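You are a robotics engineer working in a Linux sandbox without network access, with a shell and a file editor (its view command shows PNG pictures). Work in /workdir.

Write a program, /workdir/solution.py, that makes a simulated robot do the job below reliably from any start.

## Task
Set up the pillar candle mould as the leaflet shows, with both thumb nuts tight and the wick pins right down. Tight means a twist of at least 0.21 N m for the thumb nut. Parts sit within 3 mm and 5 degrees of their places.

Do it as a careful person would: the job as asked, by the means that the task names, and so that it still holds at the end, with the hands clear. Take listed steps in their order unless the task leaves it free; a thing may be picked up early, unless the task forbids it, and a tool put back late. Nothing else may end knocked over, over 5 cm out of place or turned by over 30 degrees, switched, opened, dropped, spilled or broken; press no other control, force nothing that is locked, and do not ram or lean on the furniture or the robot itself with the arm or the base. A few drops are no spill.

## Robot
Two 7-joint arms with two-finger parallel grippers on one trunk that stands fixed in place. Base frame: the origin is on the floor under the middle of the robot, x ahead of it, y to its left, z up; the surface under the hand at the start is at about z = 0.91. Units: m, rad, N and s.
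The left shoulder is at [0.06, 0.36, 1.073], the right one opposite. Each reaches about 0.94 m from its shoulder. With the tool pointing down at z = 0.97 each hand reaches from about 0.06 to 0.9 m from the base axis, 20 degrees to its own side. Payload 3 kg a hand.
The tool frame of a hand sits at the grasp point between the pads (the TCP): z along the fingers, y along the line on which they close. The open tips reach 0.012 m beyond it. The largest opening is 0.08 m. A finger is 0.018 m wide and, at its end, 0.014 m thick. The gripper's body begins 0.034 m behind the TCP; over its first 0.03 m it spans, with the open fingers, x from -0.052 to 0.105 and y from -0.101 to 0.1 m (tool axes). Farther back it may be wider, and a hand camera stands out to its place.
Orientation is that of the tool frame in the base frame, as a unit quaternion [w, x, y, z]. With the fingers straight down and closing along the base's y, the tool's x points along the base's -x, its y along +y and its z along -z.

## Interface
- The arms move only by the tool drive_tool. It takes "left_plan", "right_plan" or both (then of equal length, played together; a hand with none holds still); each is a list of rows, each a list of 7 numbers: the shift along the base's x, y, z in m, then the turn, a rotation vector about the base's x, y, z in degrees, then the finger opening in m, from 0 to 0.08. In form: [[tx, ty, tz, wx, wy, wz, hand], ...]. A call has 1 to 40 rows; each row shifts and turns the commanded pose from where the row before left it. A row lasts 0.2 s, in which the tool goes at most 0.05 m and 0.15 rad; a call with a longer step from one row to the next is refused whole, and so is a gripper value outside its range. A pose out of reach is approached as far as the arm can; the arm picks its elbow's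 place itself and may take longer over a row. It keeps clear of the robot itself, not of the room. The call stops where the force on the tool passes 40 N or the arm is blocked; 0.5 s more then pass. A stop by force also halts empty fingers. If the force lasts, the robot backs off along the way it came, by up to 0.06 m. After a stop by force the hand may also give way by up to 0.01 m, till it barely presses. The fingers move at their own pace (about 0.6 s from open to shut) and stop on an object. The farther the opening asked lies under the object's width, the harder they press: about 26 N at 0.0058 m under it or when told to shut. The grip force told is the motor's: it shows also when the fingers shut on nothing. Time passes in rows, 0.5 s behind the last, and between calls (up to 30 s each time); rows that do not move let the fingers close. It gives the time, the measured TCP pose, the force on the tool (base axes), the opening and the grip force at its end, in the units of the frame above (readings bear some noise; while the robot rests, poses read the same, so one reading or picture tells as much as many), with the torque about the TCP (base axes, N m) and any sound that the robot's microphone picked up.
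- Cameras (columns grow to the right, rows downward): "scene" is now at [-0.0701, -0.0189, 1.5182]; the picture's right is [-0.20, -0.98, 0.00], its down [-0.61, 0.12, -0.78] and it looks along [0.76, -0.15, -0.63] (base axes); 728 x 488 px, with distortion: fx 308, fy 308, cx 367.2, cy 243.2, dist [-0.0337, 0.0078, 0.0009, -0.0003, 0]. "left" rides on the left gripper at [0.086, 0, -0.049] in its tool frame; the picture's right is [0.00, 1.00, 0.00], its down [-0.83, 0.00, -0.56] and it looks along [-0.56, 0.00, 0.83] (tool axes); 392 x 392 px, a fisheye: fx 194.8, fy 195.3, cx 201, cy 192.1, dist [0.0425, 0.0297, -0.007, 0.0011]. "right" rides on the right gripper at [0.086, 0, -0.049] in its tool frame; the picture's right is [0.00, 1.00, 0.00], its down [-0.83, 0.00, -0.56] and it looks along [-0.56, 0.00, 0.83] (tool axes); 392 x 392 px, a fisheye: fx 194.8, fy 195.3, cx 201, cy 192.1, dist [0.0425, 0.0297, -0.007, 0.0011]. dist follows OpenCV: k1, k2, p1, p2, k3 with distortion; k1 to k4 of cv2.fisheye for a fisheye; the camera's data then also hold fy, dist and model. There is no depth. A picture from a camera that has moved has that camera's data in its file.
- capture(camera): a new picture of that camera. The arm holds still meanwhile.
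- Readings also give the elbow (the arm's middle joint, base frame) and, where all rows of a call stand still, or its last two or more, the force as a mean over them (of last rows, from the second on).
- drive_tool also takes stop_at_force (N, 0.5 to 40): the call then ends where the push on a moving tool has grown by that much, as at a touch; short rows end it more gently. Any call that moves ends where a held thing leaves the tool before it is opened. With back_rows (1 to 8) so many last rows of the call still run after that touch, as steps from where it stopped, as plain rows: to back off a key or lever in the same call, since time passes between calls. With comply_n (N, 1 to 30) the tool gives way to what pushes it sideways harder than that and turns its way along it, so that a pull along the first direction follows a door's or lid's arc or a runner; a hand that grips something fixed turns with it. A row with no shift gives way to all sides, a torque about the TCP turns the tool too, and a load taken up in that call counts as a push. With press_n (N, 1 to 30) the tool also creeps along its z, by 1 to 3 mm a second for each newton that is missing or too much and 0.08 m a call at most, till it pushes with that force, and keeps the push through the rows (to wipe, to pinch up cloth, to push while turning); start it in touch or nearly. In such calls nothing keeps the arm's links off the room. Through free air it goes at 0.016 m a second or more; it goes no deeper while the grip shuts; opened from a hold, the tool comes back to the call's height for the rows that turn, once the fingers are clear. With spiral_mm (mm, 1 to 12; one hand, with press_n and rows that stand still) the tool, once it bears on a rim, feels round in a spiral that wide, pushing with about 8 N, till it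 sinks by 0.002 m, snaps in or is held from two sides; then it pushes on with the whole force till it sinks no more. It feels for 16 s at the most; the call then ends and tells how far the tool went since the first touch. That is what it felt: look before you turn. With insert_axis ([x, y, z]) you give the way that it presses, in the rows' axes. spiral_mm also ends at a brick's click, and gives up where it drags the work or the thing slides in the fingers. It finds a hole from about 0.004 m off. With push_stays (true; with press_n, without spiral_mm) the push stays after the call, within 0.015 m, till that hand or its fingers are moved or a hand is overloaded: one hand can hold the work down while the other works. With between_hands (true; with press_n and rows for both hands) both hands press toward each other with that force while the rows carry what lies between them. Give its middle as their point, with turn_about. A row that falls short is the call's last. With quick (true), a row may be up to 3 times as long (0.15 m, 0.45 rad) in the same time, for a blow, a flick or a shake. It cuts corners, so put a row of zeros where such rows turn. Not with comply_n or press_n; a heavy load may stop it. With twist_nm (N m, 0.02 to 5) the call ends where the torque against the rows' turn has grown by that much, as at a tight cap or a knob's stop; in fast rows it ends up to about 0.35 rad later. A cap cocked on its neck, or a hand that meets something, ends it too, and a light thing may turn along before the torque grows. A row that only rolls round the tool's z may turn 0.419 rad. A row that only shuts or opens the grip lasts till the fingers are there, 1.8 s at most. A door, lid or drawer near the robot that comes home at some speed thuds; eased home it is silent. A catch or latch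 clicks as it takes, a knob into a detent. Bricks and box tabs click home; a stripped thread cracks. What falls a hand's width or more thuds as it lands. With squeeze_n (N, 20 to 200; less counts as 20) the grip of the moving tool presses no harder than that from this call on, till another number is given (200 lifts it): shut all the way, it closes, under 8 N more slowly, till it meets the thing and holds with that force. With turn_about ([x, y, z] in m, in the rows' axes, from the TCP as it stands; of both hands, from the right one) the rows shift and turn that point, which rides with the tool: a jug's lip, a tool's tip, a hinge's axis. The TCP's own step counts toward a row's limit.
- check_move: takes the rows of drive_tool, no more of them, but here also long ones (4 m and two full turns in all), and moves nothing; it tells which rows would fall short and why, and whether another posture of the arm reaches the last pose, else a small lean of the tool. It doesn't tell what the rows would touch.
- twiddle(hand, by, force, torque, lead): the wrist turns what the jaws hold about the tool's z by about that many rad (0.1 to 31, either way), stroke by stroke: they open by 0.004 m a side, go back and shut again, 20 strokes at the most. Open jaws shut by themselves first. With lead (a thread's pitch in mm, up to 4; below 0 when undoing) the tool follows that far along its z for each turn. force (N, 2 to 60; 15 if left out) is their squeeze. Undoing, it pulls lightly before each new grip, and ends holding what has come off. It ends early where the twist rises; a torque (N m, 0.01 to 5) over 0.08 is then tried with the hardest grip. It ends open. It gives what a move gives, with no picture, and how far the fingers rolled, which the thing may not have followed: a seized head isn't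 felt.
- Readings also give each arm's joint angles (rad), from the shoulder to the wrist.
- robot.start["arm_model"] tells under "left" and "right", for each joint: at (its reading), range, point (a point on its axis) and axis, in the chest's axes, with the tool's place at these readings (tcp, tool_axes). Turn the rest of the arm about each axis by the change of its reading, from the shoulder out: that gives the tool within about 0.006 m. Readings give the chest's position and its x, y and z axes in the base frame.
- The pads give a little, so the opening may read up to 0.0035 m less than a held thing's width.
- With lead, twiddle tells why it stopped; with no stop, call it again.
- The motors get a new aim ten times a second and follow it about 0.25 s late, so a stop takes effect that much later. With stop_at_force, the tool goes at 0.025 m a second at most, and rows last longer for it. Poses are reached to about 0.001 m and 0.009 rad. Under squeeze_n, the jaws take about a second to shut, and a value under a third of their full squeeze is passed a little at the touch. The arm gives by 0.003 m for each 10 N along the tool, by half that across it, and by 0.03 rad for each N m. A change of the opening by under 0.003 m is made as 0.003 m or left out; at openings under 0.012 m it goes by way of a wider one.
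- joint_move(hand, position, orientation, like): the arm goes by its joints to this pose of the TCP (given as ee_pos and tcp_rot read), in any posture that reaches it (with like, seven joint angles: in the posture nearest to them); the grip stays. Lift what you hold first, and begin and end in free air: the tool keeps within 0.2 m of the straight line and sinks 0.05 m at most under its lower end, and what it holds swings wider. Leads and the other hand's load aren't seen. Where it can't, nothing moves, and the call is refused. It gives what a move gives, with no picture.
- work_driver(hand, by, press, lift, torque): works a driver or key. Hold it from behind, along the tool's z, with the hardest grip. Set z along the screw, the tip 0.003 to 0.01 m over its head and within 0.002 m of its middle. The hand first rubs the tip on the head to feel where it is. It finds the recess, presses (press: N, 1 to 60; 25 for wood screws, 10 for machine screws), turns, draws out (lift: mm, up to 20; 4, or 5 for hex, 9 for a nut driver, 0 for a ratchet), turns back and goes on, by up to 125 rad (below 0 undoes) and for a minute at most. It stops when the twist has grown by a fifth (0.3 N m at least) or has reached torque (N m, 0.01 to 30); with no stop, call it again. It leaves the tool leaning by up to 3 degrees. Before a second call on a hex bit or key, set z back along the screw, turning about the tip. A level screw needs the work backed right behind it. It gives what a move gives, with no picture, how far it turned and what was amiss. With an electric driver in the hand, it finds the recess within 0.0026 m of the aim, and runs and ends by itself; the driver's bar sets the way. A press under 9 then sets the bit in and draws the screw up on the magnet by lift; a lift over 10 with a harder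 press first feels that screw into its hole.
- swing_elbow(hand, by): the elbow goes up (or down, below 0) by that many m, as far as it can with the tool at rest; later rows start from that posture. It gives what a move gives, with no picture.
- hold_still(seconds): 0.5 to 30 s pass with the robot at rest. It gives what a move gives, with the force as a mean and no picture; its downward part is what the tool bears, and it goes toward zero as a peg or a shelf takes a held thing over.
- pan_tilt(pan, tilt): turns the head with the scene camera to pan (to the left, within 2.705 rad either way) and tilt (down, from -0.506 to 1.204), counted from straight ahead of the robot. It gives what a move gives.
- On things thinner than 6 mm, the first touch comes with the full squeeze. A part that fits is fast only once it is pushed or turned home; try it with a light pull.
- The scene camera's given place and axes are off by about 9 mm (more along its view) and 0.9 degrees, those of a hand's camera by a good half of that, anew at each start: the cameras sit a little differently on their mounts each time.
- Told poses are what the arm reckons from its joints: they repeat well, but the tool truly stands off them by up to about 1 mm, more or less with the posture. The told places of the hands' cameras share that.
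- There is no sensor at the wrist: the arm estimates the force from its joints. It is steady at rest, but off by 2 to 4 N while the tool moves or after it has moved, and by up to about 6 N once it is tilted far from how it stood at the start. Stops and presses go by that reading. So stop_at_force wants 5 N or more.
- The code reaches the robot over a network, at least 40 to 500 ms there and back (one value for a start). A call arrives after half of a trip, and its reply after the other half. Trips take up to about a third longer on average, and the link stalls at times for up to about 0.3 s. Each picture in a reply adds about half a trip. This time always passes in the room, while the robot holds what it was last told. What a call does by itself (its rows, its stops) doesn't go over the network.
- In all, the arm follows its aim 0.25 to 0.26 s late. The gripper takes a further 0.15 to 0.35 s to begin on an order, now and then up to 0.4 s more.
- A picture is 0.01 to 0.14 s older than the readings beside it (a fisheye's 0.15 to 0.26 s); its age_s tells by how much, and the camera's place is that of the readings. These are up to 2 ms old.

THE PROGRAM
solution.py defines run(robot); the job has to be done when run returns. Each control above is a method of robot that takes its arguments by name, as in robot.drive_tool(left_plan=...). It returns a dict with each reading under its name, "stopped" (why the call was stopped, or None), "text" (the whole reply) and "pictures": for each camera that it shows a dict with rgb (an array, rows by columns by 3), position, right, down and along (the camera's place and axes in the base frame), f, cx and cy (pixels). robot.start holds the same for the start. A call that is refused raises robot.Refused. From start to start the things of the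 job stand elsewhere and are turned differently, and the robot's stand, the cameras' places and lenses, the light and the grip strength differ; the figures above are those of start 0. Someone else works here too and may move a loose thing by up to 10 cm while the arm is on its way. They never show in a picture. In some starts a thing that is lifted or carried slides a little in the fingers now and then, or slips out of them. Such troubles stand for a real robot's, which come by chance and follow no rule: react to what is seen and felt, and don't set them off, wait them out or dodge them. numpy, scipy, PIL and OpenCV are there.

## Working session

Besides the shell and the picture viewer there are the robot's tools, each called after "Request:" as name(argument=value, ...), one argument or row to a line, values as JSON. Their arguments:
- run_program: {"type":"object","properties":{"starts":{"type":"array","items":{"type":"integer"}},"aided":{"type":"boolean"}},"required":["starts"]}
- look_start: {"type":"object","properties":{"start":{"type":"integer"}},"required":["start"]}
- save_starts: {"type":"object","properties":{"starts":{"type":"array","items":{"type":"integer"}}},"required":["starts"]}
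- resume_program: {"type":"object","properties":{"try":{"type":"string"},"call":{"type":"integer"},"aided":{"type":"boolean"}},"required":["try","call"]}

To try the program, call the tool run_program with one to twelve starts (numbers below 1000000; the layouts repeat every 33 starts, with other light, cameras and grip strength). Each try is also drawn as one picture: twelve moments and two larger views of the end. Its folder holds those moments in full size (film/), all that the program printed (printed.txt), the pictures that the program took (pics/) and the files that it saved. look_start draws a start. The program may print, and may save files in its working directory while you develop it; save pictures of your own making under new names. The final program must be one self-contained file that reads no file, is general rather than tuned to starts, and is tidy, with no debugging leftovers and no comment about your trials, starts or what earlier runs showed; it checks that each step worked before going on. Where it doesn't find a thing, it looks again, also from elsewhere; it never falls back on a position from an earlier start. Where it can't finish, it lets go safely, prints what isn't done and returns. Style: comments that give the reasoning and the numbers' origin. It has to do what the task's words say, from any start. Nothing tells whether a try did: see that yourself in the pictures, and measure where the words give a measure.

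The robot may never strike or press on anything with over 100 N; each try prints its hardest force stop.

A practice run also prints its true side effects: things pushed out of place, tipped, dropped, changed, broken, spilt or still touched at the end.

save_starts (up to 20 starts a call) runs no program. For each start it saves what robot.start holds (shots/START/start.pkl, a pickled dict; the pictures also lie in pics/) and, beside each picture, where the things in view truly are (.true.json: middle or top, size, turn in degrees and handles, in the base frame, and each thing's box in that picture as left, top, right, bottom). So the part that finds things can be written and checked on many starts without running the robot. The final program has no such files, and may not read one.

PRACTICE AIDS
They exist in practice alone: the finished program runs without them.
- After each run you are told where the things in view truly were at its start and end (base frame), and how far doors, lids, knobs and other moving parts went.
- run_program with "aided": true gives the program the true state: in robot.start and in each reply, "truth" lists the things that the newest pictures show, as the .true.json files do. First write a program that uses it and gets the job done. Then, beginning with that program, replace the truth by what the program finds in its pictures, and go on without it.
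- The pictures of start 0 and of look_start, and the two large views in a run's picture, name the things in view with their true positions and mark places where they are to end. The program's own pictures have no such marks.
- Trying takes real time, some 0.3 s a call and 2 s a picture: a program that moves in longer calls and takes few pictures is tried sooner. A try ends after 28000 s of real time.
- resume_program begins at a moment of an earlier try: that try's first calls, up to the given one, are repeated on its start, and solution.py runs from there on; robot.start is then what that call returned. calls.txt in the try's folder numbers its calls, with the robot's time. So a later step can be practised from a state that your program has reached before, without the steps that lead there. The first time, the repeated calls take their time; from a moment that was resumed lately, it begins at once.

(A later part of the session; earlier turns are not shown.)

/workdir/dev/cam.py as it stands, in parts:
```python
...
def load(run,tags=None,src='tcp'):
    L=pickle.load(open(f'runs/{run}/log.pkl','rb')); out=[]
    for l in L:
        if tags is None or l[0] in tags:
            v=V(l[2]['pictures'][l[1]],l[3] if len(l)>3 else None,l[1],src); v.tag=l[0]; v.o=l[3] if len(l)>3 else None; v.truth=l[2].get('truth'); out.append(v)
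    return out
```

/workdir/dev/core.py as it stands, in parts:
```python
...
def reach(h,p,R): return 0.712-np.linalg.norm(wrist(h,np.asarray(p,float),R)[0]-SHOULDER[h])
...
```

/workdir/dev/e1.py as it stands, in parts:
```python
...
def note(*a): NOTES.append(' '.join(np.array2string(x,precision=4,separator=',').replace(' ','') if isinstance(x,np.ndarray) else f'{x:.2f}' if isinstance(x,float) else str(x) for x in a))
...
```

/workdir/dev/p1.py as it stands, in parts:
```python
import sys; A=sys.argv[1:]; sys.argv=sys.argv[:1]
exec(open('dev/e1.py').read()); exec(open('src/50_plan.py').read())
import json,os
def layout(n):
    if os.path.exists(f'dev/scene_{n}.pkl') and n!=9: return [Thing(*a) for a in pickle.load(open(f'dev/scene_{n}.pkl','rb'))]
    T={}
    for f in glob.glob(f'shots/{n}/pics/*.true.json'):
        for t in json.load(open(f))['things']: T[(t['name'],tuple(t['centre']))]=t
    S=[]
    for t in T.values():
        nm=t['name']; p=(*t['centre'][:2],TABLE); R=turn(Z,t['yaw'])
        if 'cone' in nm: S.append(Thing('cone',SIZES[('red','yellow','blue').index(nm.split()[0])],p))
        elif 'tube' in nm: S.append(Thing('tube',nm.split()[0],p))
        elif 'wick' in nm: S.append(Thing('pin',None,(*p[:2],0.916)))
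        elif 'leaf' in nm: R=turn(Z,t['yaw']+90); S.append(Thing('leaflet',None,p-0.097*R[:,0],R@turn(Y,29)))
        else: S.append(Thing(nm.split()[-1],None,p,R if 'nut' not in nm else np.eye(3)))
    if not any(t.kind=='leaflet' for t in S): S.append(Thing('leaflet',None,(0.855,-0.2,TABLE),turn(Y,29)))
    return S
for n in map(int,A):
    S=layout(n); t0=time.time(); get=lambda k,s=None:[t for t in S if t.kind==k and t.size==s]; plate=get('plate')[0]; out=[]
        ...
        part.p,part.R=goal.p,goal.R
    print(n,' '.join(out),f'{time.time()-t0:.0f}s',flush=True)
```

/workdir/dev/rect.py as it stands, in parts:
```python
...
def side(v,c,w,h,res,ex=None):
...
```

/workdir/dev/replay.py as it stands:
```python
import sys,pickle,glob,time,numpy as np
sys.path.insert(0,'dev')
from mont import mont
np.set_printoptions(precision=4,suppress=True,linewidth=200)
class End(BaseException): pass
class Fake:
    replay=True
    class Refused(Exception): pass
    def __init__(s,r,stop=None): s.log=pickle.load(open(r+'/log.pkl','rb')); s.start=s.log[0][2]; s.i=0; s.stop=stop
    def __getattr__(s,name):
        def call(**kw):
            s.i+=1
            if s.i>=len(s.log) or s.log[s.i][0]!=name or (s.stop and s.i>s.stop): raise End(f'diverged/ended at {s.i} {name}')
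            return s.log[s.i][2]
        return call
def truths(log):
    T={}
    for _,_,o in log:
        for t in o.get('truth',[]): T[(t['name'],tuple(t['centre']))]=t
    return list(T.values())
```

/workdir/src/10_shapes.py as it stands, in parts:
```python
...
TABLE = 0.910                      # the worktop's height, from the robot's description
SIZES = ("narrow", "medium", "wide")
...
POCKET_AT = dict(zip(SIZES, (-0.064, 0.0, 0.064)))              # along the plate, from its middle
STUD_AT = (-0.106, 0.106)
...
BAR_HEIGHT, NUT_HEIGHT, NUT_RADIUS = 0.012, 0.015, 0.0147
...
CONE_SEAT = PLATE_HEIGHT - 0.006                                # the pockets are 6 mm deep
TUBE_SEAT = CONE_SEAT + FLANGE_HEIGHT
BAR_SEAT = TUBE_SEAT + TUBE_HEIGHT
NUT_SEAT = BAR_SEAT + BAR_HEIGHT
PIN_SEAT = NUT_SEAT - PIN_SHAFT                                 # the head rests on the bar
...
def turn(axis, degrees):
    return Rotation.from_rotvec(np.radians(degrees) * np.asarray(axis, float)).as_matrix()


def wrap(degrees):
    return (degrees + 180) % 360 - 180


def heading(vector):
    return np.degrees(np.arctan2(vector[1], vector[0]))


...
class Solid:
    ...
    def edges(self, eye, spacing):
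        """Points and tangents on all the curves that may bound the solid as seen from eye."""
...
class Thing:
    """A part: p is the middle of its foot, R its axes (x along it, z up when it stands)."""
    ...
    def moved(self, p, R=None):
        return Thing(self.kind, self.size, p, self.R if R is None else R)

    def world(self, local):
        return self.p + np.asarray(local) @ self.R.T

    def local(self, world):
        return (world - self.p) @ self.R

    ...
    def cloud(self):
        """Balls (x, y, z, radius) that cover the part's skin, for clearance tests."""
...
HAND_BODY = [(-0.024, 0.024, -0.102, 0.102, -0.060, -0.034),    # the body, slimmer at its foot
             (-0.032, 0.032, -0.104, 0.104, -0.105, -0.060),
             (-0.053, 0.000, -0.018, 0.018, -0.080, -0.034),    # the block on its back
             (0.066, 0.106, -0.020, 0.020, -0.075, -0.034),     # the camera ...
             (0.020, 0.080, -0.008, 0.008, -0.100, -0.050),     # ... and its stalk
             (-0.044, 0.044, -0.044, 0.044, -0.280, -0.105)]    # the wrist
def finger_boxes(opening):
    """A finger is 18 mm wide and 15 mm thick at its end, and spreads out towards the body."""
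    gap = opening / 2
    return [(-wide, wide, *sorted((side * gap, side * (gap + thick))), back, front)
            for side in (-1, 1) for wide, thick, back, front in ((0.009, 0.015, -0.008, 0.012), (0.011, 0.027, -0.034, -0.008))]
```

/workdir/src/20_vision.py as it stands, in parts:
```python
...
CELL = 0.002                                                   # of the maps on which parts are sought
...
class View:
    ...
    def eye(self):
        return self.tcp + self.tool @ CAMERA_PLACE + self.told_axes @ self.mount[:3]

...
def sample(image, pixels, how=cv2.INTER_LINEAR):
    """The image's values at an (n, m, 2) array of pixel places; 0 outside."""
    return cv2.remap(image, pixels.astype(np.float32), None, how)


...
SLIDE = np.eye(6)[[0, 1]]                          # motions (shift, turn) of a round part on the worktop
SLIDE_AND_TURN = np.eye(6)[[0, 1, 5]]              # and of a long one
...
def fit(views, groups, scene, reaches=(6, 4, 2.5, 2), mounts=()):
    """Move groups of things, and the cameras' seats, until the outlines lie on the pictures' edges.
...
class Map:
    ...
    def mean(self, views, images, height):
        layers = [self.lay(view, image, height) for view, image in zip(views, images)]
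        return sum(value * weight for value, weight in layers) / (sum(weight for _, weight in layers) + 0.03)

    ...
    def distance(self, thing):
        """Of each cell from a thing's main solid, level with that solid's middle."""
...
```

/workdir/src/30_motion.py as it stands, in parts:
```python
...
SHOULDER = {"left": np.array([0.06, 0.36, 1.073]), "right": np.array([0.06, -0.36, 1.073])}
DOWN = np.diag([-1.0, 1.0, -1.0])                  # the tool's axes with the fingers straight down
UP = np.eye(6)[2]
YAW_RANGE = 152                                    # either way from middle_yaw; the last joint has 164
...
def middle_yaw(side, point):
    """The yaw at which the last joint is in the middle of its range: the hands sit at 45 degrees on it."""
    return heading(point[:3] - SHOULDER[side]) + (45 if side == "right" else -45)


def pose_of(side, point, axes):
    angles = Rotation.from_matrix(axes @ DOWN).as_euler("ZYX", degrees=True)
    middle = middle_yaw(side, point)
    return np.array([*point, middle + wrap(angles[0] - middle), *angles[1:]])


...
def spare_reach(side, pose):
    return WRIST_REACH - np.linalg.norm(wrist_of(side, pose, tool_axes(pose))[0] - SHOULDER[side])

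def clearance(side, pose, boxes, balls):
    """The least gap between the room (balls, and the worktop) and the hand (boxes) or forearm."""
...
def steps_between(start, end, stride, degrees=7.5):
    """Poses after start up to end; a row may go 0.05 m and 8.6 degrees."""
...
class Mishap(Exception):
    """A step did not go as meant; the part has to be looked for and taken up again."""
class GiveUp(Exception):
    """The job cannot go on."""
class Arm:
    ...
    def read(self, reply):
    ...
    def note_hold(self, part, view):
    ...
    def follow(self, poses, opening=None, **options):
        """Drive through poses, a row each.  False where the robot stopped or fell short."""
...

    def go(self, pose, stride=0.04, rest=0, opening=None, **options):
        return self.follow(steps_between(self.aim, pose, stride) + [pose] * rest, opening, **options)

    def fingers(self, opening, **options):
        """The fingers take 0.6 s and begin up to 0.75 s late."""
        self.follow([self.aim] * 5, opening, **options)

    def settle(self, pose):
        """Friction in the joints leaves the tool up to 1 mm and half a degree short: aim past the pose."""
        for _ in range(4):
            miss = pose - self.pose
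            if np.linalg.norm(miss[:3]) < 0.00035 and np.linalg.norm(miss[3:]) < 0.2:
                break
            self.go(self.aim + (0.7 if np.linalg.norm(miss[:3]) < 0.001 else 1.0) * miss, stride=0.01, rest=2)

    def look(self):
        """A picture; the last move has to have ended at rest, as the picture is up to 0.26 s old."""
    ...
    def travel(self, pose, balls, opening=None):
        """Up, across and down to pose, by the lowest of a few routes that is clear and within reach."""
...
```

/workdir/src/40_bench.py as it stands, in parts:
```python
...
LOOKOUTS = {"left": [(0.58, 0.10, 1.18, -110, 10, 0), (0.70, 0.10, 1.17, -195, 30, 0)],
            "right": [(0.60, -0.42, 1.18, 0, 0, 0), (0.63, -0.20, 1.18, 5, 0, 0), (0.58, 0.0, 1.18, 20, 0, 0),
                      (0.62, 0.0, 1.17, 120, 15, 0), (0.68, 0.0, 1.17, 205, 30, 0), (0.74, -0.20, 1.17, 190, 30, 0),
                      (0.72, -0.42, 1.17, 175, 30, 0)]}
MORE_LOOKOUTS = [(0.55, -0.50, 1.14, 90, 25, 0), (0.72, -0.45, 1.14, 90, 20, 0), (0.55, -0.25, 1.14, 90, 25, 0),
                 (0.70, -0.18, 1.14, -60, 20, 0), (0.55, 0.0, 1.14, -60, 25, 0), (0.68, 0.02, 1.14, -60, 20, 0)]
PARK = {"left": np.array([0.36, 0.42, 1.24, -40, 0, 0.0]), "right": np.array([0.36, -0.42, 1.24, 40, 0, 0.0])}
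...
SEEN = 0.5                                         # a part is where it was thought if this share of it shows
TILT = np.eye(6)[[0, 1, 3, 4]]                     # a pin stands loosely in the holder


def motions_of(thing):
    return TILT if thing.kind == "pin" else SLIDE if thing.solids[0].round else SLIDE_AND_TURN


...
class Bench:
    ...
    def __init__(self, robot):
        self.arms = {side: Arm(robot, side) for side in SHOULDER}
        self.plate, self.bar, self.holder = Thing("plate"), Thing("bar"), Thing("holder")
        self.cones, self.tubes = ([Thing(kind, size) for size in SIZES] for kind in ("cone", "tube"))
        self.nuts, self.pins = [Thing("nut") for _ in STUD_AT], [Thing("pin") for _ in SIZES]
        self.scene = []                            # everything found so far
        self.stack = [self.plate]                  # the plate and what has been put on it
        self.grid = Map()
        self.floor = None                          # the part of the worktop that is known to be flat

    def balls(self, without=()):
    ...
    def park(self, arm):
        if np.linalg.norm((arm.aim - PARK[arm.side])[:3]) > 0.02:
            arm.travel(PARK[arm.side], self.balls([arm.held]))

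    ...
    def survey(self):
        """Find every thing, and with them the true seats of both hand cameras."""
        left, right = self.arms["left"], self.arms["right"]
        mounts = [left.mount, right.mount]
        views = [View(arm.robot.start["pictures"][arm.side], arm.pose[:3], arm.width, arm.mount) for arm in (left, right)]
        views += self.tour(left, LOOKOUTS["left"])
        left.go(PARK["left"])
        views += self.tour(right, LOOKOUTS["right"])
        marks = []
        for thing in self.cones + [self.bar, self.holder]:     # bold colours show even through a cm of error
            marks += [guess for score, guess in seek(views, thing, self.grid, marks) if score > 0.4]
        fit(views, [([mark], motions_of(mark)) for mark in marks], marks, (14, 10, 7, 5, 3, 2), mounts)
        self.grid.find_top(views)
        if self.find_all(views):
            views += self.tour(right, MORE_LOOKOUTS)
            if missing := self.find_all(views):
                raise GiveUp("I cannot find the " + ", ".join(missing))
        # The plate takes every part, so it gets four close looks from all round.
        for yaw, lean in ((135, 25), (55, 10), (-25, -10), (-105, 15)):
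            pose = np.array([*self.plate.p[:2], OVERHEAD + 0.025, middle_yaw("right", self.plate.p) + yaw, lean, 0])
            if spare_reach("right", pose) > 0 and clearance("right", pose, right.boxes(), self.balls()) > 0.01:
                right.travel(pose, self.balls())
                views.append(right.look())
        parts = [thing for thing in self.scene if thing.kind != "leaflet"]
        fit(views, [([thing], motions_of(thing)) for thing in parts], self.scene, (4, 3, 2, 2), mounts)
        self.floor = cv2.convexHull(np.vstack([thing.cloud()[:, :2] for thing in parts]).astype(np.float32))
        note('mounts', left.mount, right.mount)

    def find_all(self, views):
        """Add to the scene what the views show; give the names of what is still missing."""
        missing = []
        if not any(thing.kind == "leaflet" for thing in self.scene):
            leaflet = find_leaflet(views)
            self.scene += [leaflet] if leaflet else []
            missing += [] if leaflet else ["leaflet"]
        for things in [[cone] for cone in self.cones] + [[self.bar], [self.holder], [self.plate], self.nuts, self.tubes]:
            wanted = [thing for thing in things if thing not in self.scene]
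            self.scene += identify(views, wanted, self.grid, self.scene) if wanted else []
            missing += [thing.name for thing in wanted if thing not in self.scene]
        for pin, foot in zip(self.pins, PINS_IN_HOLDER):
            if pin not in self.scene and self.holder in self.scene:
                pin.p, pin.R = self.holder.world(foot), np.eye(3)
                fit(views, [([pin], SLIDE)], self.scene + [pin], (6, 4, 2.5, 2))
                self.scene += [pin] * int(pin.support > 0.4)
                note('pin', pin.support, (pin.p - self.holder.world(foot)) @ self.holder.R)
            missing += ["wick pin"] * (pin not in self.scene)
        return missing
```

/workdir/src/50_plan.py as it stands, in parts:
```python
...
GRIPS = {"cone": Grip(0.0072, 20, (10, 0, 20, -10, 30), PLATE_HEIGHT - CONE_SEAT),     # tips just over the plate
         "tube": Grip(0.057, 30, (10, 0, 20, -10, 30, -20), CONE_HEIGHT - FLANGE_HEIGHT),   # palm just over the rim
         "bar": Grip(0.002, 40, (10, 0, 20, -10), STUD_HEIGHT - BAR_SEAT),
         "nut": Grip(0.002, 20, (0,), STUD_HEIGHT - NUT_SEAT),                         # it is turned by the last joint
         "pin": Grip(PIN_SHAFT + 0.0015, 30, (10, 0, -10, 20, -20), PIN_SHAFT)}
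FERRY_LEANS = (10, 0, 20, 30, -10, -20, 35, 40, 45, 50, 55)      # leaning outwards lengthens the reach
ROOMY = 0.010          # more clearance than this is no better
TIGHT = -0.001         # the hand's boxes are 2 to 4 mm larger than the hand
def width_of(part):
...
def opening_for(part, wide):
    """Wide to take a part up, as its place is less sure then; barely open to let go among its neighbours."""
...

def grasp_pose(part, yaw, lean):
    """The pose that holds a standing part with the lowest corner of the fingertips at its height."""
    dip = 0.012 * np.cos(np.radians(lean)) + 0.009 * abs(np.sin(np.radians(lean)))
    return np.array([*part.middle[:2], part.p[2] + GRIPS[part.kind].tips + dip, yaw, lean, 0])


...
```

```bash
cd /workdir && python3 - <<'EOF'
s=open('src/50_plan.py').read()
a=s.index('def grasp_pose')
s=s[:a]+'''class Grasp(NamedTuple):
    room: float        # the hand's clearance
    side: str
    pose: np.ndarray
    along: float       # how far from its middle a long part is held


NO_GRASP = Grasp(-np.inf, None, None, 0.0)


def grasp_pose(part, yaw, lean, along=0.0):
    """The pose that holds a standing part with the lowest corner of the fingertips at its height."""
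    dip = 0.012 * np.cos(np.radians(lean)) + 0.009 * abs(np.sin(np.radians(lean)))
    return np.array([*(part.middle + along * part.R[:, 0])[:2], part.p[2] + GRIPS[part.kind].tips + dip, yaw, lean, 0])


def best_grasp(side, part, lean, balls, taking, along=0.0):
    """The roomiest grasp of a standing part, for taking it up or for letting it go, with reach to lift it.

    The bar is held across.  A pin is taken with the fingers closing along its holder, which is the
    way it leans there, so that they set it upright; its x axis is kept across the holder for that.
    """
    middle, turns = middle_yaw(side, part.p), np.arange(-YAW_RANGE + 2, YAW_RANGE, 6.0)
    if part.kind == "bar" or (part.kind == "pin" and taking):
        turns = wrap(heading(part.R[:, 0]) - middle + np.array([0, 180]))
    rise = 0.06 if taking else GRIPS[part.kind].entry + 0.02
    boxes, best, best_merit = HAND_BODY + finger_boxes(opening_for(part, taking)), NO_GRASP, -np.inf
    balls = balls[np.linalg.norm(balls[:, :2] - part.p[:2], axis=1) < 0.45]
    for off in turns[abs(turns) <= YAW_RANGE + 6]:
        pose = grasp_pose(part, middle + off, lean, along)
        spare = min(spare_reach(side, pose), spare_reach(side, pose + rise * UP))
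        if spare > 0.002:
            room = min(clearance(side, pose, boxes, balls), ROOMY)
            merit = room + 0.1 * min(spare, 0.03) - 1e-5 * abs(off)
            if merit > best_merit:
                best, best_merit = Grasp(room, side, pose, along), merit
    return best


def best_of(options):
    """Of (room, ...) options, best first: a later one has to win by 1 mm for each place further down."""
    best, best_merit = None, -np.inf
    for rank, option in enumerate(options):
        if ROOMY - 0.001 * rank <= best_merit:
            break
        if option[0] >= TIGHT and option[0] - 0.001 * rank > best_merit:
            best, best_merit = option, option[0] - 0.001 * rank
    return best


def direct_plan(part, seated, balls):
    """(room, grasp, yaw at the seat) for the right hand to fit a part in one go, or None."""
    def option(lean):
        take = best_grasp("right", part, lean, balls, True)
        put = best_grasp("right", seated, lean, balls, False) if take.room >= TIGHT else NO_GRASP
        return min(take.room, put.room), take, put.pose

    return best_of(map(option, GRIPS[part.kind].leans))


def any_grasp(part, balls):
    """A grasp by either hand that will do for moving a part about on the worktop, or None."""
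    sides = sorted(SHOULDER, key=lambda side: np.linalg.norm(part.p - SHOULDER[side]))
    if part.kind == "bar":
        ways = [(lean, along) for along in (0, 0.03, -0.03, 0.06, -0.06) for lean in (10, 0)]
    else:
        ways = [(lean, 0.0) for lean in FERRY_LEANS]
    options = [best_grasp(side, part, lean, balls, True, along) for side in sides for lean, along in ways]
    return best_of(sorted((grasp for grasp in options if grasp.room >= TIGHT), key=lambda grasp: abs(grasp.pose[4] - 10) + 600 * abs(grasp.along)))
'''
open('src/50_plan.py','w').write(s)
s=open('src/40_bench.py').read()
s=s.replace("pin.p, pin.R = self.holder.world(foot), np.eye(3)","pin.p, pin.R = self.holder.world(foot), self.holder.R @ turn(Z, 90)")
s=s.replace('''TILT = np.eye(6)[[0, 1, 3, 4]]                     # a pin stands loosely in the holder
''','').replace('''TILT if thing.kind == "pin" else SLIDE if''','SLIDE if')
s=s.replace('''        self.floor = None                          # the part of the worktop that is known to be flat
''','')
s=s.replace('''        self.floor = cv2.convexHull(np.vstack([thing.cloud()[:, :2] for thing in parts]).astype(np.float32))
''','')
s=s.replace('''            missing += ["wick pin"] * (pin not in self.scene)
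        return missing
''','''            missing += ["wick pin"] * (pin not in self.scene)
        return missing

    def loose(self):
        return [thing for thing in self.cones + self.tubes + [self.bar] + self.nuts
                if thing in self.scene and thing not in self.stack]

    def free_places(self, part):
        """Copies of a part, standing on bare worktop: first those that are far from all else and easy to reach."""
        others = [thing for thing in self.scene if thing is not part]
        gap = np.min([self.grid.distance(thing.moved(thing.p * [1, 1, 0] + TABLE * Z)) for thing in others if thing.kind != "leaflet"], 0)
        gap = np.minimum(gap, self.grid.distance(self.plate) - 0.03)               # the hand has to work there
        # No further right or back than the things have shown the worktop to be flat; 1 cm in from its edges.
        leaflet = next(thing for thing in others if thing.kind == "leaflet")
        flat = self.grid.top & (self.grid.xy[..., 1] > min(thing.p[1] for thing in others)) & (self.grid.xy[..., 0] < leaflet.p[0] - 0.04)
        gap = np.minimum(gap, 3 * (CELL * cv2.distanceTransform(flat.astype(np.uint8), cv2.DIST_L2, 5) - 0.01))
        spots, options = self.grid.xy[::8, ::8].reshape(-1, 2), []
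        for yaw in [0] if part.solids[0].round else range(0, 180, 15):
            skin = part.moved((0, 0, 0), turn(Z, yaw)).cloud()[::3, :2]
            least = sample(gap.astype(np.float32), (spots[:, None] + skin - self.grid.xy[0, 0]) / CELL).min(1)
            far = np.linalg.norm(spots - SHOULDER["right"][:2], axis=1)
            merit = np.minimum(least, 0.05) - 0.3 * np.maximum(far - 0.72, 0) - 0.03 * np.linalg.norm(spots - part.p[:2], axis=1)
            options += [(m, spot, yaw) for m, spot, room in zip(merit, spots, least) if room > 0.012]
        return (part.moved([*spot, TABLE], turn(Z, yaw)) for _, spot, yaw in sorted(options, key=lambda option: -option[0]))

    def find_again(self, arm, round_):
        """Look about, first round a place and then everywhere, for whatever is not where it was thought."""
        for other in self.arms.values():
            if other is not arm:
                self.park(other)
        centre = SHOULDER[arm.side] + (round_ - SHOULDER[arm.side]) * min(1, 0.7 / np.linalg.norm(round_ - SHOULDER[arm.side]))
        near = [np.array([*centre[:2], 1.14, middle_yaw(arm.side, centre) + yaw, lean, 0]) for yaw, lean in ((-130, 25), (-45, 5), (45, 5), (130, 25))]
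        views = []
        for eyes, poses in ((arm, near), (self.arms["right"], LOOKOUTS["right"]), (self.arms["right"], MORE_LOOKOUTS)):
            if eyes is not arm:
                self.park(arm)
            for pose in np.array(poses, float):
                if spare_reach(eyes.side, pose) > 0 and clearance(eyes.side, pose, eyes.boxes(), self.balls()) > 0.01:
                    eyes.travel(pose, self.balls(), 0.08)
                    views.append(eyes.look())
            stood = self.plate.moved(self.plate.p)
            things = [thing for thing in self.scene if thing.kind != "leaflet" and thing not in self.stack[1:]]
            for thing in things:
                copy = thing.moved(thing.p)
                copy.rims = thing.rims
                fit(views, [([copy], motions_of(copy))], [other for other in self.scene if other is not thing] + [copy], (4, 2.5, 2))
                if copy.sighted > 30 and copy.support < 0.4:
                    note('gone', thing.name, copy.support, copy.sighted)
                    self.scene.remove(thing)
            missing = self.find_all(views)
            if self.plate in self.scene:
                self.move_stack(stood, [self.plate])
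            if not missing:
                return
        raise GiveUp("I cannot find the " + ", ".join(missing))

    def move_stack(self, before, leaders):
        """The first of the leaders has been found to have moved from before: the rest of the stack goes along."""
        for thing in self.stack:
            if thing not in leaders:
                thing.p, thing.R = leaders[0].world(before.local(thing.p)), leaders[0].R @ before.R.T @ thing.R

    def sight_stack(self, view, leaders=None):
        """Bring the stack's place up to date.  Seen from the hand's present posture, the arm's errors cancel."""
        leaders = leaders or self.stack
        copies = [thing.moved(thing.p) for thing in self.stack]
        fit([view], [(leaders, SLIDE_AND_TURN)], self.scene, (6, 4, 2.5, 2))
        before = copies[self.stack.index(leaders[0])]
        self.move_stack(before, leaders)
        sighted = sum(thing.sighted for thing in leaders)
        support = sum(thing.support * thing.sighted for thing in leaders) / max(sighted, 1)
        note('stack', (leaders[0].p - before.p)[:2] * 1000, wrap(heading(leaders[0].R[:, 0]) - heading(before.R[:, 0])), support, sighted)
        if support < 0.4:
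            for thing, copy in zip(self.stack, copies):
                thing.p, thing.R = copy.p, copy.R
            if sighted > 30:
                raise Mishap("the plate is not where it was")
''')
s=s.replace('''            arm.travel(PARK[arm.side], self.balls([arm.held]))''','''            arm.travel(PARK[arm.side], self.balls([arm.held]))''')
open('src/40_bench.py','w').write(s)
s=open('src/30_motion.py').read()
s=s.replace('''    def go(self, pose, stride=0.04, rest=0, opening=None, **options):
        return self.follow(steps_between(self.aim, pose, stride) + [pose] * rest, opening, **options)

    def fingers(self, opening, **options):
        """The fingers take 0.6 s and begin up to 0.75 s late."""
        self.follow([self.aim] * 5, opening, **options)
''','''    def go(self, pose, stride=0.04, rest=0, opening=None, **options):
        return self.follow(steps_between(self.aim, pose, stride) + [pose] * rest, opening, **options)

    def fingers(self, opening, **options):
        """The first row lasts until the fingers are there; the others let them settle."""
        self.follow([self.aim] * 3, opening, **options)

    def spin(self, degrees):
        """Turn about the tool's own axis, which a row may do by 24 degrees."""
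        self.follow(steps_between(self.aim, self.aim + degrees * YAW, 1, 23))

    def mean_twist(self, count):
        """A single reading of the torque scatters by 0.08 N m."""
        return np.mean([(self.follow([self.aim]), self.twist)[1] for _ in range(count)])
''').replace("UP = np.eye(6)[2]","UP, YAW = np.eye(6)[2:4]")
open('src/30_motion.py','w').write(s)
EOF
cat > src/60_job.py <<'EOF'


# ---------------------------------------------------------------------------------------------
# The job
# ---------------------------------------------------------------------------------------------
PITCH = 0.00125                    # of the M8 studs
THREAD = 0.007                     # a nut slides down its stud to this far over the bar, then the thread bites
TIGHT_TWIST = 0.33                 # N m: the 0.21 asked for, and three times the scatter of a mean of readings
# Where to try next, along the hand's x and y, if a part meets the rim.  The camera looks along x,
# so it is least sure that way; the chamfers catch from 1.5 mm off.
NUDGES = 0.002 * np.array([(0, 0), (0, 0), (1, 0), (-1, 0), (0, 1), (0, -1), (2, 0), (-2, 0)])


class Job(Bench):
    def __init__(self, robot):
        super().__init__(robot)
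        self.hand = self.arms["right"]
        self.order = self.cones + self.tubes + [self.bar] + self.nuts + self.pins      # the leaflet's
        for parts, height in ((self.cones, CONE_SEAT), (self.tubes, TUBE_SEAT), (self.pins, PIN_SEAT)):
            for part, size in zip(parts, SIZES):
                part.seat = np.array([POCKET_AT[size], 0, height])
        self.bar.seat = np.array([0, 0, BAR_SEAT])
        for nut, x in zip(self.nuts, STUD_AT):
            nut.seat = np.array([x, 0, NUT_SEAT + THREAD])
        self.tight = False

    def seated(self, part):
        return part.moved(self.plate.world(part.seat), self.plate.R)

    def work(self):
        self.survey()
        for cone in self.cones:
            self.install(cone)
        self.persist(self.free_the_bar)
        for part in self.tubes + [self.bar]:
            self.install(part)
        self.clamp()
        for pin in self.pins:
            self.install(pin)

    def persist(self, step, *arguments):
        """Do a step; after a mishap, free the hand, look what has become of things and begin it anew."""
        for _ in range(7):
            try:
                for arm in self.arms.values():
                    if arm.held:
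                        self.set_down(arm)
                return step(*arguments)
            except Mishap as mishap:
                print(f"Trying again: {mishap}.")
                note('MISHAP', mishap)
                arm = min(self.arms.values(), key=lambda arm: -np.linalg.norm((arm.aim - PARK[arm.side])[:3]))
                if not arm.held:
                    self.find_again(arm, arm.pose[:3])
        raise GiveUp("the same step keeps going wrong")

    # ---- moving parts about on the worktop

    def take(self, part, grasp):
        """Pick a part up, looking at it from just above and again from between the open fingers."""
        arm, grip = self.arms[grasp.side], GRIPS[part.kind]
        for other in self.arms.values():
            if other is not arm:
                self.park(other)
        turned = grasp.pose[3] - heading(part.R[:, 0])
        above = (part.middle[2] + part.solids[0].half[2] - part.p[2] - grip.tips + 0.02) * UP
        arm.travel(grasp.pose + above, self.balls(), opening_for(part, True))
        self.sight(arm, part, (12, 7, 4, 2))
        pose = grasp_pose(part, grasp.pose[3] + wrap(heading(part.R[:, 0]) + turned - grasp.pose[3]), grasp.pose[4], grasp.along)
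        arm.go(pose + above)
        arm.go(pose, stride=0.005, rest=2, stop_at_force=8)
        if arm.pose[2] > pose[2] + 0.003:
            raise Mishap(f"the fingers met something beside the {part.name}")
        self.sight(arm, part, (8, 5, 3, 2))
        arm.settle(grasp_pose(part, grasp.pose[3] + wrap(heading(part.R[:, 0]) + turned - grasp.pose[3]), grasp.pose[4], grasp.along))
        arm.fingers(0.0, squeeze_n=grip.squeeze)
        note('grip', part.name, arm.side, grasp.room, pose[3:], arm.width)
        if not self.grips(arm, part):
            arm.fingers(opening_for(part, True))
            raise Mishap(f"the fingers did not close on the {part.name}")
        view = self.sight(arm, part, (6, 4, 2.5, 2), strict=False)
        arm.note_hold(part, view)
        note('hold', arm.hold[0] * 1000, part.support, part.sighted)
        arm.go(arm.aim + (0.055 if part.kind == "pin" else 0.02) * UP, stride=0.015)      # straight out of its place

    def sight(self, arm, part, reaches, strict=True):
        view, before = arm.look(), part.moved(part.p)
        fit([view], [([part], motions_of(part))], self.scene, reaches)
        note('sight', part.name, (part.p - before.p)[:2] * 1000, part.support, part.sighted)
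        if part.support < SEEN or np.linalg.norm(part.p - before.p) > 0.012:
            part.p, part.R = before.p, before.R
            if strict:
                raise Mishap(f"the {part.name} is not where it was")
        return view

    @staticmethod
    def grips(arm, part):
        return -0.0045 < arm.width - width_of(part) < 0.002      # the pads give by up to 3.5 mm

    def check_hold(self, arm):
        """Look at the part in the fingers; a Mishap if it is gone or has slid."""
        part = arm.held
        if arm.width < width_of(part) - 0.008:
            arm.held = None
            self.scene.remove(part)
            raise Mishap(f"the {part.name} slipped out of the fingers")
        view = arm.look()
        copy = part.moved(part.p)
        motions = [[*view.tool[:, 0], 0, 0, 0], [*view.tool[:, 1], 0, 0, 0]] + [[0, 0, 0, *view.tool[:, 2]]] * (part.kind == "bar")
        fit([view], [([copy], np.array(motions))], [thing for thing in self.scene if thing is not part] + [copy], (6, 4, 2.5, 2))
        note('held', part.name, (copy.p - part.p) @ view.tool * 1000, copy.support, copy.sighted, arm.width)
        if part.kind != "pin" and (copy.support < 0.35 or np.linalg.norm(copy.p - part.p) > 0.002):
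            raise Mishap(f"the {part.name} has slid in the fingers")
        return view

    @staticmethod
    def pose_to_put(arm, place, yaw):
        """The pose at about this yaw in which the held part stands just like place."""
        axes = place.R @ arm.hold[1].T
        off = yaw - heading((axes @ DOWN)[:, 0])
        axes = turn(Z, off if place.solids[0].round else 180 * round(off / 180)) @ axes
        pose = pose_of(arm.side, place.p - axes @ arm.hold[0], axes)
        pose[3] = yaw + wrap(pose[3] - yaw)
        return pose

    def let_go(self, arm, rise):
        part, arm.held = arm.held, None
        arm.fingers(opening_for(part, False))
        arm.go(arm.aim + rise * UP, stride=0.012, rest=2)

    def find_place(self, part, side, lean, along, keep_clear):
        """Where a hand can set a part down so that the right one can fit it later, off the keep_clear grasps."""
        now, later = self.balls([part]), self.balls_at_turn_of(part, leave=False)
        for place, _ in zip(self.free_places(part), range(400)):
            if all(clearance(g.side, g.pose, HAND_BODY + finger_boxes(0.08), place.cloud()) > 0.008 for g in keep_clear):
                put = best_grasp(side, place, lean, now, False, along)
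                if put.room > 0.004 and best_grasp("right", place, GRIPS[part.kind].leans[0], later, True).room > 0.004:
                    return place, put.pose[3]
        raise GiveUp(f"there is no room to set the {part.name} down")

    def set_down(self, arm, place=None, yaw=None):
        """Stand the held part on the worktop, feeling for it."""
        part = arm.held
        if place is None:
            place, yaw = self.find_place(part, arm.side, arm.aim[4], 0.0, [])
        pose = self.pose_to_put(arm, place, yaw)
        arm.travel(pose + 0.03 * UP, self.balls([part]))
        arm.go(pose + 0.008 * UP, stride=0.005, stop_at_force=7) and arm.go(pose - 0.01 * UP, stride=0.0015, stop_at_force=5)
        note('set down', part.name, place.p, (arm.pose - pose)[2])
        self.let_go(arm, 0.05)
        part.p, part.R = place.p, turn(Z, heading(part.R[:, 0]))
        self.sight(arm, part, (14, 8, 4, 2))

    def ferry(self, part, keep_clear=(), depth=0):
        """Move a part to a handier place, first moving what stands in the way of that."""
        grasp = any_grasp(part, self.balls([part]))
        if grasp is None:
            ideal = any_grasp(part, self.balls(self.loose()))
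            if ideal is None or depth > 1:
                raise GiveUp(f"neither hand can get at the {part.name}")
            self.make_way(part, [ideal, *keep_clear], depth + 1)
            grasp = any_grasp(part, self.balls([part])) or ideal
        place, yaw = self.find_place(part, grasp.side, grasp.pose[4], grasp.along, keep_clear)
        note('FERRY', part.name, grasp.side, grasp.pose, grasp.room, 'to', place.p, yaw)
        self.take(part, grasp)
        self.set_down(self.arms[grasp.side], place, yaw)

    def make_way(self, part, grasps, depth):
        """Move the loose parts that the first of the grasps would touch out of the way of them all."""
        for other in self.loose():
            boxes = HAND_BODY + finger_boxes(opening_for(part, True))
            if other is not part and clearance(grasps[0].side, grasps[0].pose, boxes, other.cloud()) < min(grasps[0].room, 0.003):
                self.ferry(other, grasps, depth)

    def balls_at_turn_of(self, part, leave=True):
        """The room once the parts before this one are on their seats; unless they leave, they count twice."""
        earlier = [other for other in self.order[:self.order.index(part)] if other not in self.stack]
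        return np.vstack([self.balls([part] + earlier * leave)] + [self.seated(other).cloud() for other in earlier])

    def free_the_bar(self):
        """The hand spans 10 cm either side of the bar; if the tubes will stand within that, move it now."""
        plan = direct_plan(self.bar, self.seated(self.bar), self.balls_at_turn_of(self.bar))
        if plan is None or plan[0] < 0.003:
            self.ferry(self.bar)

    # ---- fitting parts

    def install(self, part):
        self.persist(self.fit_part, part)

    def fit_part(self, part):
        for _ in range(3):
            plan = direct_plan(part, self.seated(part), self.balls([part]))
            if plan or part.kind == "pin":
                break
            lean = GRIPS[part.kind].leans[0]
            if best_grasp("right", self.seated(part), lean, self.balls([part]), False).room < TIGHT:
                self.make_way(part, [best_grasp("right", self.seated(part), lean, self.balls(self.loose()), False)], 0)
            else:
                self.ferry(part)
        if plan is None:
            raise GiveUp(f"the hand has no room to fit the {part.name}")
        self.take(part, plan[1])
        self.insert(part, plan[2][3])

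    def insert(self, part, yaw):
        """Lower the held part onto its seat, stopping at a touch, and see that it stays there."""
        arm, entry = self.hand, GRIPS[part.kind].entry - THREAD * (part.kind == "nut")
        leaders = [self.bar] if part.kind == "pin" else None
        pose = self.pose_to_put(arm, self.seated(part), yaw)
        arm.travel(pose + (entry + 0.02) * UP, self.balls([part]))
        self.sight_stack(self.check_hold(arm), leaders)
        for nudge in NUDGES:
            arm.go(self.pose_to_put(arm, self.seated(part), yaw) + (entry + 0.004) * UP, stride=0.004, rest=2, stop_at_force=8)
            self.sight_stack(self.check_hold(arm), leaders)
            pose = self.pose_to_put(arm, self.seated(part), yaw)
            pose[:2] += turn(Z, yaw)[:2, :2] @ nudge
            arm.settle(pose + (entry + 0.003) * UP)
            short = self.press_home(arm, pose, entry)
            note('insert', part.name, nudge, 'short', short * 1000, (arm.pose - pose)[:2] * 1000)
            if short < 0.0015:
                break
            arm.go(arm.aim + (entry + 0.004 - short) * UP, stride=0.008)
        else:
            raise Mishap(f"the {part.name} does not go in")
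        self.let_go(arm, 0.045)
        place = self.seated(part)
        part.p, part.R = place.p, place.R
        self.stack.append(part)
        if part.kind == "cone":
            del self.plate.rims[part.seat[0]]
        if part.kind == "pin":
            self.bar.rims = {x: radius for x, radius in self.bar.rims.items() if x != part.seat[0]}
        view = arm.look()
        self.sight_stack(view, leaders)
        copy = part.moved(part.p)
        fit([view], [([copy], motions_of(copy))], [thing for thing in self.scene if thing is not part] + [copy], (6, 4, 2.5, 2))
        note('PLACED', part.name, (copy.p - part.p)[:2] * 1000, copy.support, copy.sighted)

    @staticmethod
    def press_home(arm, pose, entry):
        """Go down to pose until something bears 6 N; give how far short of it the hand is left.

        A stop takes 0.25 s, so the rows are short where a touch is to be expected: at the entry and at the seat.
        """
        def lower(height, stride, force):
            return arm.go(arm.aim + (pose[2] + height - arm.pose[2]) * UP, stride=stride, rest=1, stop_at_force=force)

        free = lower(max(entry - 0.005, 0), 0.0015, 6)
        if free and entry > 0.02:
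            free = lower(0.008, 0.004, 8)
        if free:
            lower(-0.0015, 0.0015, 6)
        if 0.0015 < arm.pose[2] - pose[2] < entry - 0.0025:      # it is in, and only rubs
            note('rubs', (arm.pose[2] - pose[2]) * 1000)
            arm.go(arm.aim + (pose[2] - 0.001 - arm.pose[2]) * UP, stride=0.002, rest=1, stop_at_force=12)
        return arm.pose[2] - pose[2]

    # ---- the thumb nuts

    def clamp(self):
        """Run both nuts down and tighten them by turns: one tightened alone levers the bar up."""
        first, second = self.nuts
        self.install(first)
        self.persist(self.run_down, first, 0.0015)
        self.install(second)
        self.persist(self.run_down, second, 0.0015)
        self.persist(self.run_down, first, 0)
        self.persist(self.run_down, second, 0)
        for nut in (second, first, second, first):
            self.persist(self.tighten, nut)
        self.tight = True

    def go_to_nut(self, nut):
        """Bring the open fingers round a nut on its stud, wound back for a stroke; give the stroke's angle."""
        arm, opening = self.hand, opening_for(nut, False)
        yaws = middle_yaw("right", nut.p) + np.arange(YAW_RANGE - 4, -YAW_RANGE, -8.0)
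        boxes, balls = HAND_BODY + finger_boxes(opening), self.balls([nut, self.bar, self.plate])
        free = "".join("+" if clearance("right", grasp_pose(nut, yaw, 0), boxes, balls) > 0.002 else " " for yaw in yaws)
        longest = max(free.split(" "), key=len)
        if len(longest) < 5:
            raise GiveUp("there is no room to turn the nut")
        yaw = yaws[free.index(longest)]
        if np.linalg.norm(arm.pose[:2] - nut.p[:2]) < 0.004 and arm.pose[2] < nut.p[2] + 0.02:
            arm.spin(yaw - arm.aim[3])
        else:
            arm.travel(grasp_pose(nut, yaw, 0) + 0.035 * UP, self.balls(), opening)
            self.sight_stack(arm.look())
        if not arm.go(grasp_pose(nut, yaw, 0), stride=0.005, rest=2, stop_at_force=8):
            raise Mishap("the fingers met something beside the nut")
        view = arm.look()
        self.sight_stack(view)
        fit([view], [([nut], np.eye(6)[[2]])], self.scene, (8, 5, 3, 2))
        note('nut', self.nuts.index(nut), self.gap(nut) * 1000, nut.support, nut.sighted, 8.0 * (len(longest) - 1))
        if nut.support < SEEN:
            raise Mishap("the nut does not show on its stud")
        arm.go(arm.aim + np.append(nut.p[:2] - arm.pose[:2], np.zeros(4)))
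        return 8.0 * (len(longest) - 1)

    def gap(self, nut):
        return nut.p[2] - self.bar.p[2] - BAR_HEIGHT

    def stroke(self, nut, degrees):
        """Turn a nut with the lightest grip, in which the pads slip at about 0.13 N m, well short of tight."""
        arm, sink = self.hand, PITCH * degrees / 360
        arm.fingers(0.0, squeeze_n=20)
        arm.go(arm.aim - sink / 2 * UP)            # a turning row may not shift: push a little first, pull a little last
        arm.spin(-degrees)
        note('stroke', degrees, arm.twist, (arm.pose - arm.aim)[3])
        arm.fingers(opening_for(nut, False))
        nut.p = nut.p - min(sink, max(self.gap(nut), 0)) * Z

    def run_down(self, nut, gap):
        """Turn a nut down until it is within gap of the bar; with no gap, until it bears on it."""
        for _ in range(40):
            sweep = self.go_to_nut(nut)
            if gap and self.gap(nut) <= gap:
                return
            left = (self.gap(nut) + (0 if gap else 0.0005)) / PITCH * 360      # the gap is seen to about 0.5 mm
            self.stroke(nut, sweep if gap else float(np.clip(left, 60, sweep)))
            if not gap and left <= sweep:
                return
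        raise GiveUp("a nut does not run down its stud")

    def tighten(self, nut):
        """Turn a nut in small steps with a firm grip until it holds the twist."""
        arm = self.hand
        for _ in range(4):
            sweep = self.go_to_nut(nut)
            arm.fingers(0.0, squeeze_n=60)
            idle, lag = arm.mean_twist(8), (arm.pose - arm.aim)[3]
            curve = []
            for _ in range(int(sweep / 4)):
                arm.go(arm.aim - 4 * YAW, rest=1)
                curve.append(f'{arm.twist - idle:.2f}/{(arm.pose - arm.aim)[3] - lag:.1f}')
                # The arm gives by 1.7 degrees per N m, which shows without noise when a twist builds up.
                if (arm.pose - arm.aim)[3] - lag > 0.45 and (twist := arm.mean_twist(8) - idle) > TIGHT_TWIST:
                    arm.fingers(opening_for(nut, False))
                    note('TIGHT', self.nuts.index(nut), twist, 'idle', idle, arm.mean_twist(8), ' '.join(curve))
                    return
            arm.fingers(opening_for(nut, False))
            note('not tight', ' '.join(curve))
        raise GiveUp("a nut does not get tight")

    # ---- the end

    def withdraw(self):
        for arm in self.arms.values():
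            if arm.held:
                self.set_down(arm)
            self.park(arm)


def run(robot):
    job = Job(robot)
    try:
        job.work()
    except (GiveUp, Mishap) as trouble:
        print(f"Stopping: {trouble}.")
        note('GIVE UP', trouble)
    job.withdraw()
    undone = [part.name for part in job.order if part not in job.stack] + ["tightening the nuts"] * (not job.tight)
    print("Not done: " + ", ".join(undone) if undone else "The mould is set up.")
EOF
cat > dev/p2.py <<'EOF'
import sys; A=sys.argv[1:]; sys.argv=sys.argv[:1]
exec(open('dev/e1.py').read()); exec(open('src/50_plan.py').read()); exec(open('src/60_job.py').read())
import json,os
t=open('dev/p1.py').read(); exec(t[t.index('def layout'):t.index('for n in map')].replace(" and n!=9",""))
class R0: start=pickle.load(open('shots/0/start.pkl','rb'))
class Dry(Job):
    def survey(s):
        S=layout(s.n)
        if not any(t.kind=='holder' for t in S): S.append(Thing('holder',None,np.mean([t.p for t in S if t.kind=='pin'],0)-0.006*Z,turn(Z,90)))
        for t in S:
            m=next((x for x in s.order+[s.plate,s.holder] if x.kind==t.kind and x.size==t.size and x not in s.scene),None)
            if m: m.p,m.R=t.p,t.R
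            if m or t.kind=='leaflet': s.scene.append(m or t)
        for p in s.pins: p.R=s.holder.R@turn(Z,90)
        s.grid.top=((s.grid.xy[...,0]>0.47)&(s.grid.xy[...,1]<0.2)).astype(np.uint8); s.out=[]
        s.miss=[p.name for p in s.order if p not in s.scene]
    def take(s,part,g): s.arms[g.side].held=part; s.g=g
    def set_down(s,arm,place=None,yaw=None):
        p=arm.held; s.out.append(f'[{p.name} {s.g.side[0]}{s.g.pose[4]:.0f} {s.g.room*1000:.0f} a{s.g.along} {p.p[:2].round(2)}->{place.p[:2].round(2)}]'); p.p,p.R=place.p,place.R; arm.held=None
    def insert(s,part,yaw):
        g=s.seated(part); part.p,part.R=g.p,g.R; s.stack.append(part); s.hand.held=None
        if part.kind!='pin' and (s.g.room<0.005 or s.g.pose[4] not in(0,10)): s.out.append(f'{part.kind}{s.g.pose[4]:.0f}:{s.g.room*1000:.0f}')
    def clamp(s):
        for n in s.nuts:
            s.install(n); yaws=middle_yaw("right",n.p)+np.arange(148,-152,-8.); b=s.balls([n,s.bar,s.plate])
            f=sum(clearance("right",grasp_pose(n,y,0),HAND_BODY+finger_boxes(0.04),b)>0.002 for y in yaws)
            if f<len(yaws): s.out.append(f'sweep{f*8}')
for n in map(int,A):
    j=Dry(R0); j.n=n; t0=time.time()
    try: j.work(); res=''
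    except GiveUp as e: res='GIVEUP '+str(e)
    print(n,j.miss or '',' '.join(j.out),res,f'{time.time()-t0:.0f}s',flush=True)
EOF
rm -f dev/scene_9.pkl; (python3 dev/p2.py $(seq 0 16) > /tmp/a.txt 2>&1 & python3 dev/p2.py $(seq 17 32) > /tmp/b.txt 2>&1; wait); cat /tmp/a.txt /tmp/b.txt
```

```text
0  cone20:6 [medium tube l20 10 a0.0 [0.84 0.12]->[0.58 0.13]]  2s
1  cone20:10 [medium tube l10 10 a0.0 [0.81 0.12]->[0.64 0.06]] nut0:3  2s
2  [medium cone l10 10 a0.0 [0.83 0.12]->[0.56 0.1 ]]  2s
3  cone20:8 [bar r10 9 a0 [ 0.54 -0.2 ]->[ 0.51 -0.21]] [narrow tube l35 9 a0.0 [ 0.88 -0.01]->[0.62 0.08]]  2s
4  [narrow tube l20 10 a0.0 [0.85 0.1 ]->[0.62 0.03]] nut0:3  2s
5  cone-10:7 [medium cone l20 10 a0.0 [0.84 0.08]->[0.53 0.14]] tube20:10  3s
6  cone20:3 cone20:6 nut0:3  2s
7   GIVEUP neither hand can get at the medium cone 1s
8  cone20:4 [bar r10 10 a0 [ 0.53 -0.16]->[0.66 0.05]] [medium tube l50 10 a0.0 [0.95 0.12]->[ 0.56 -0.26]]  2s
9    1s
10  tube20:10  1s
11  cone-10:3  2s
12    1s
13  [medium cone l10 10 a0.0 [0.74 0.14]->[0.61 0.06]] [bar r10 10 a0 [ 0.54 -0.15]->[ 0.51 -0.13]]  3s
14  [wide tube l30 10 a0.0 [0.9 0.1]->[0.66 0.03]]  2s
15  cone-10:10 [bar r10 10 a0 [ 0.55 -0.2 ]->[ 0.54 -0.19]] [medium tube l30 10 a0.0 [0.89 0.12]->[0.59 0.11]]  2s
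16  [narrow cone l30 9 a0.0 [0.89 0.11]->[0.51 0.11]] bar20:4  2s
17  cone-10:10 cone30:6 [bar r10 10 a0 [ 0.55 -0.14]->[ 0.51 -0.14]]  2s
18  cone-10:9 [bar r10 7 a0 [ 0.63 -0.14]->[ 0.59 -0.05]] [narrow tube l30 10 a0.0 [0.85 0.06]->[0.53 0.13]] tube20:10  3s
19  cone20:-0 [bar r10 8 a0 [ 0.56 -0.18]->[ 0.51 -0.14]] [wide tube l10 10 a0.0 [0.82 0.15]->[0.64 0.06]]  2s
20  [medium tube l10 10 a0.0 [0.53 0.06]->[0.51 0.05]] [wide tube l10 10 a0.0 [0.67 0.05]->[0.59 0.02]] [medium cone l45 7 a0.0 [0.86 0.04]->[0.58 0.13]] cone30:10  5s
21  cone20:7 [bar r10 10 a0 [ 0.58 -0.21]->[ 0.56 -0.21]] tube20:10 tube30:10 nut0:3  2s
22  [bar r10 10 a0 [ 0.53 -0.21]->[ 0.51 -0.21]] [narrow tube l20 10 a0.0 [0.84 0.11]->[0.64 0.05]]  2s
23  [medium tube l10 10 a0.0 [0.79 0.09]->[0.56 0.11]] [medium cone l30 10 a0.0 [0.87 0.09]->[0.53 0.02]]  3s
24  [medium tube l10 10 a0.0 [0.82 0.1 ]->[0.67 0.02]]  2s
25  cone-10:10 [medium tube l10 10 a0.0 [0.83 0.15]->[0.67 0.02]] GIVEUP the hand has no room to fit the nut 2s
26  cone30:7 GIVEUP neither hand can get at the narrow tube 1s
27  [bar r10 9 a0 [ 0.56 -0.2 ]->[ 0.54 -0.21]] tube30:10 tube30:10 bar10:4  2s
28  [narrow cone l10 10 a0.0 [0.84 0.16]->[0.62 0.14]] [narrow tube l20 10 a0.0 [0.86 0.08]->[0.58 0.02]] bar10:5  2s
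29  [narrow tube l10 10 a0.0 [0.8  0.13]->[0.59 0.03]]  2s
30  [bar r10 10 a0 [ 0.54 -0.2 ]->[ 0.53 -0.19]]  2s
31  [medium cone l30 10 a0.0 [0.89 0.1 ]->[0.51 0.06]]  2s
32  [medium tube l10 10 a0.0 [0.77 0.08]->[0.58 0.11]] [wide tube r10 10 a0.0 [ 0.77 -0.02]->[0.7 0. ]] [medium cone l-20 10 a0.0 [0.86 0.08]->[0.53 0.03]]  4s
```

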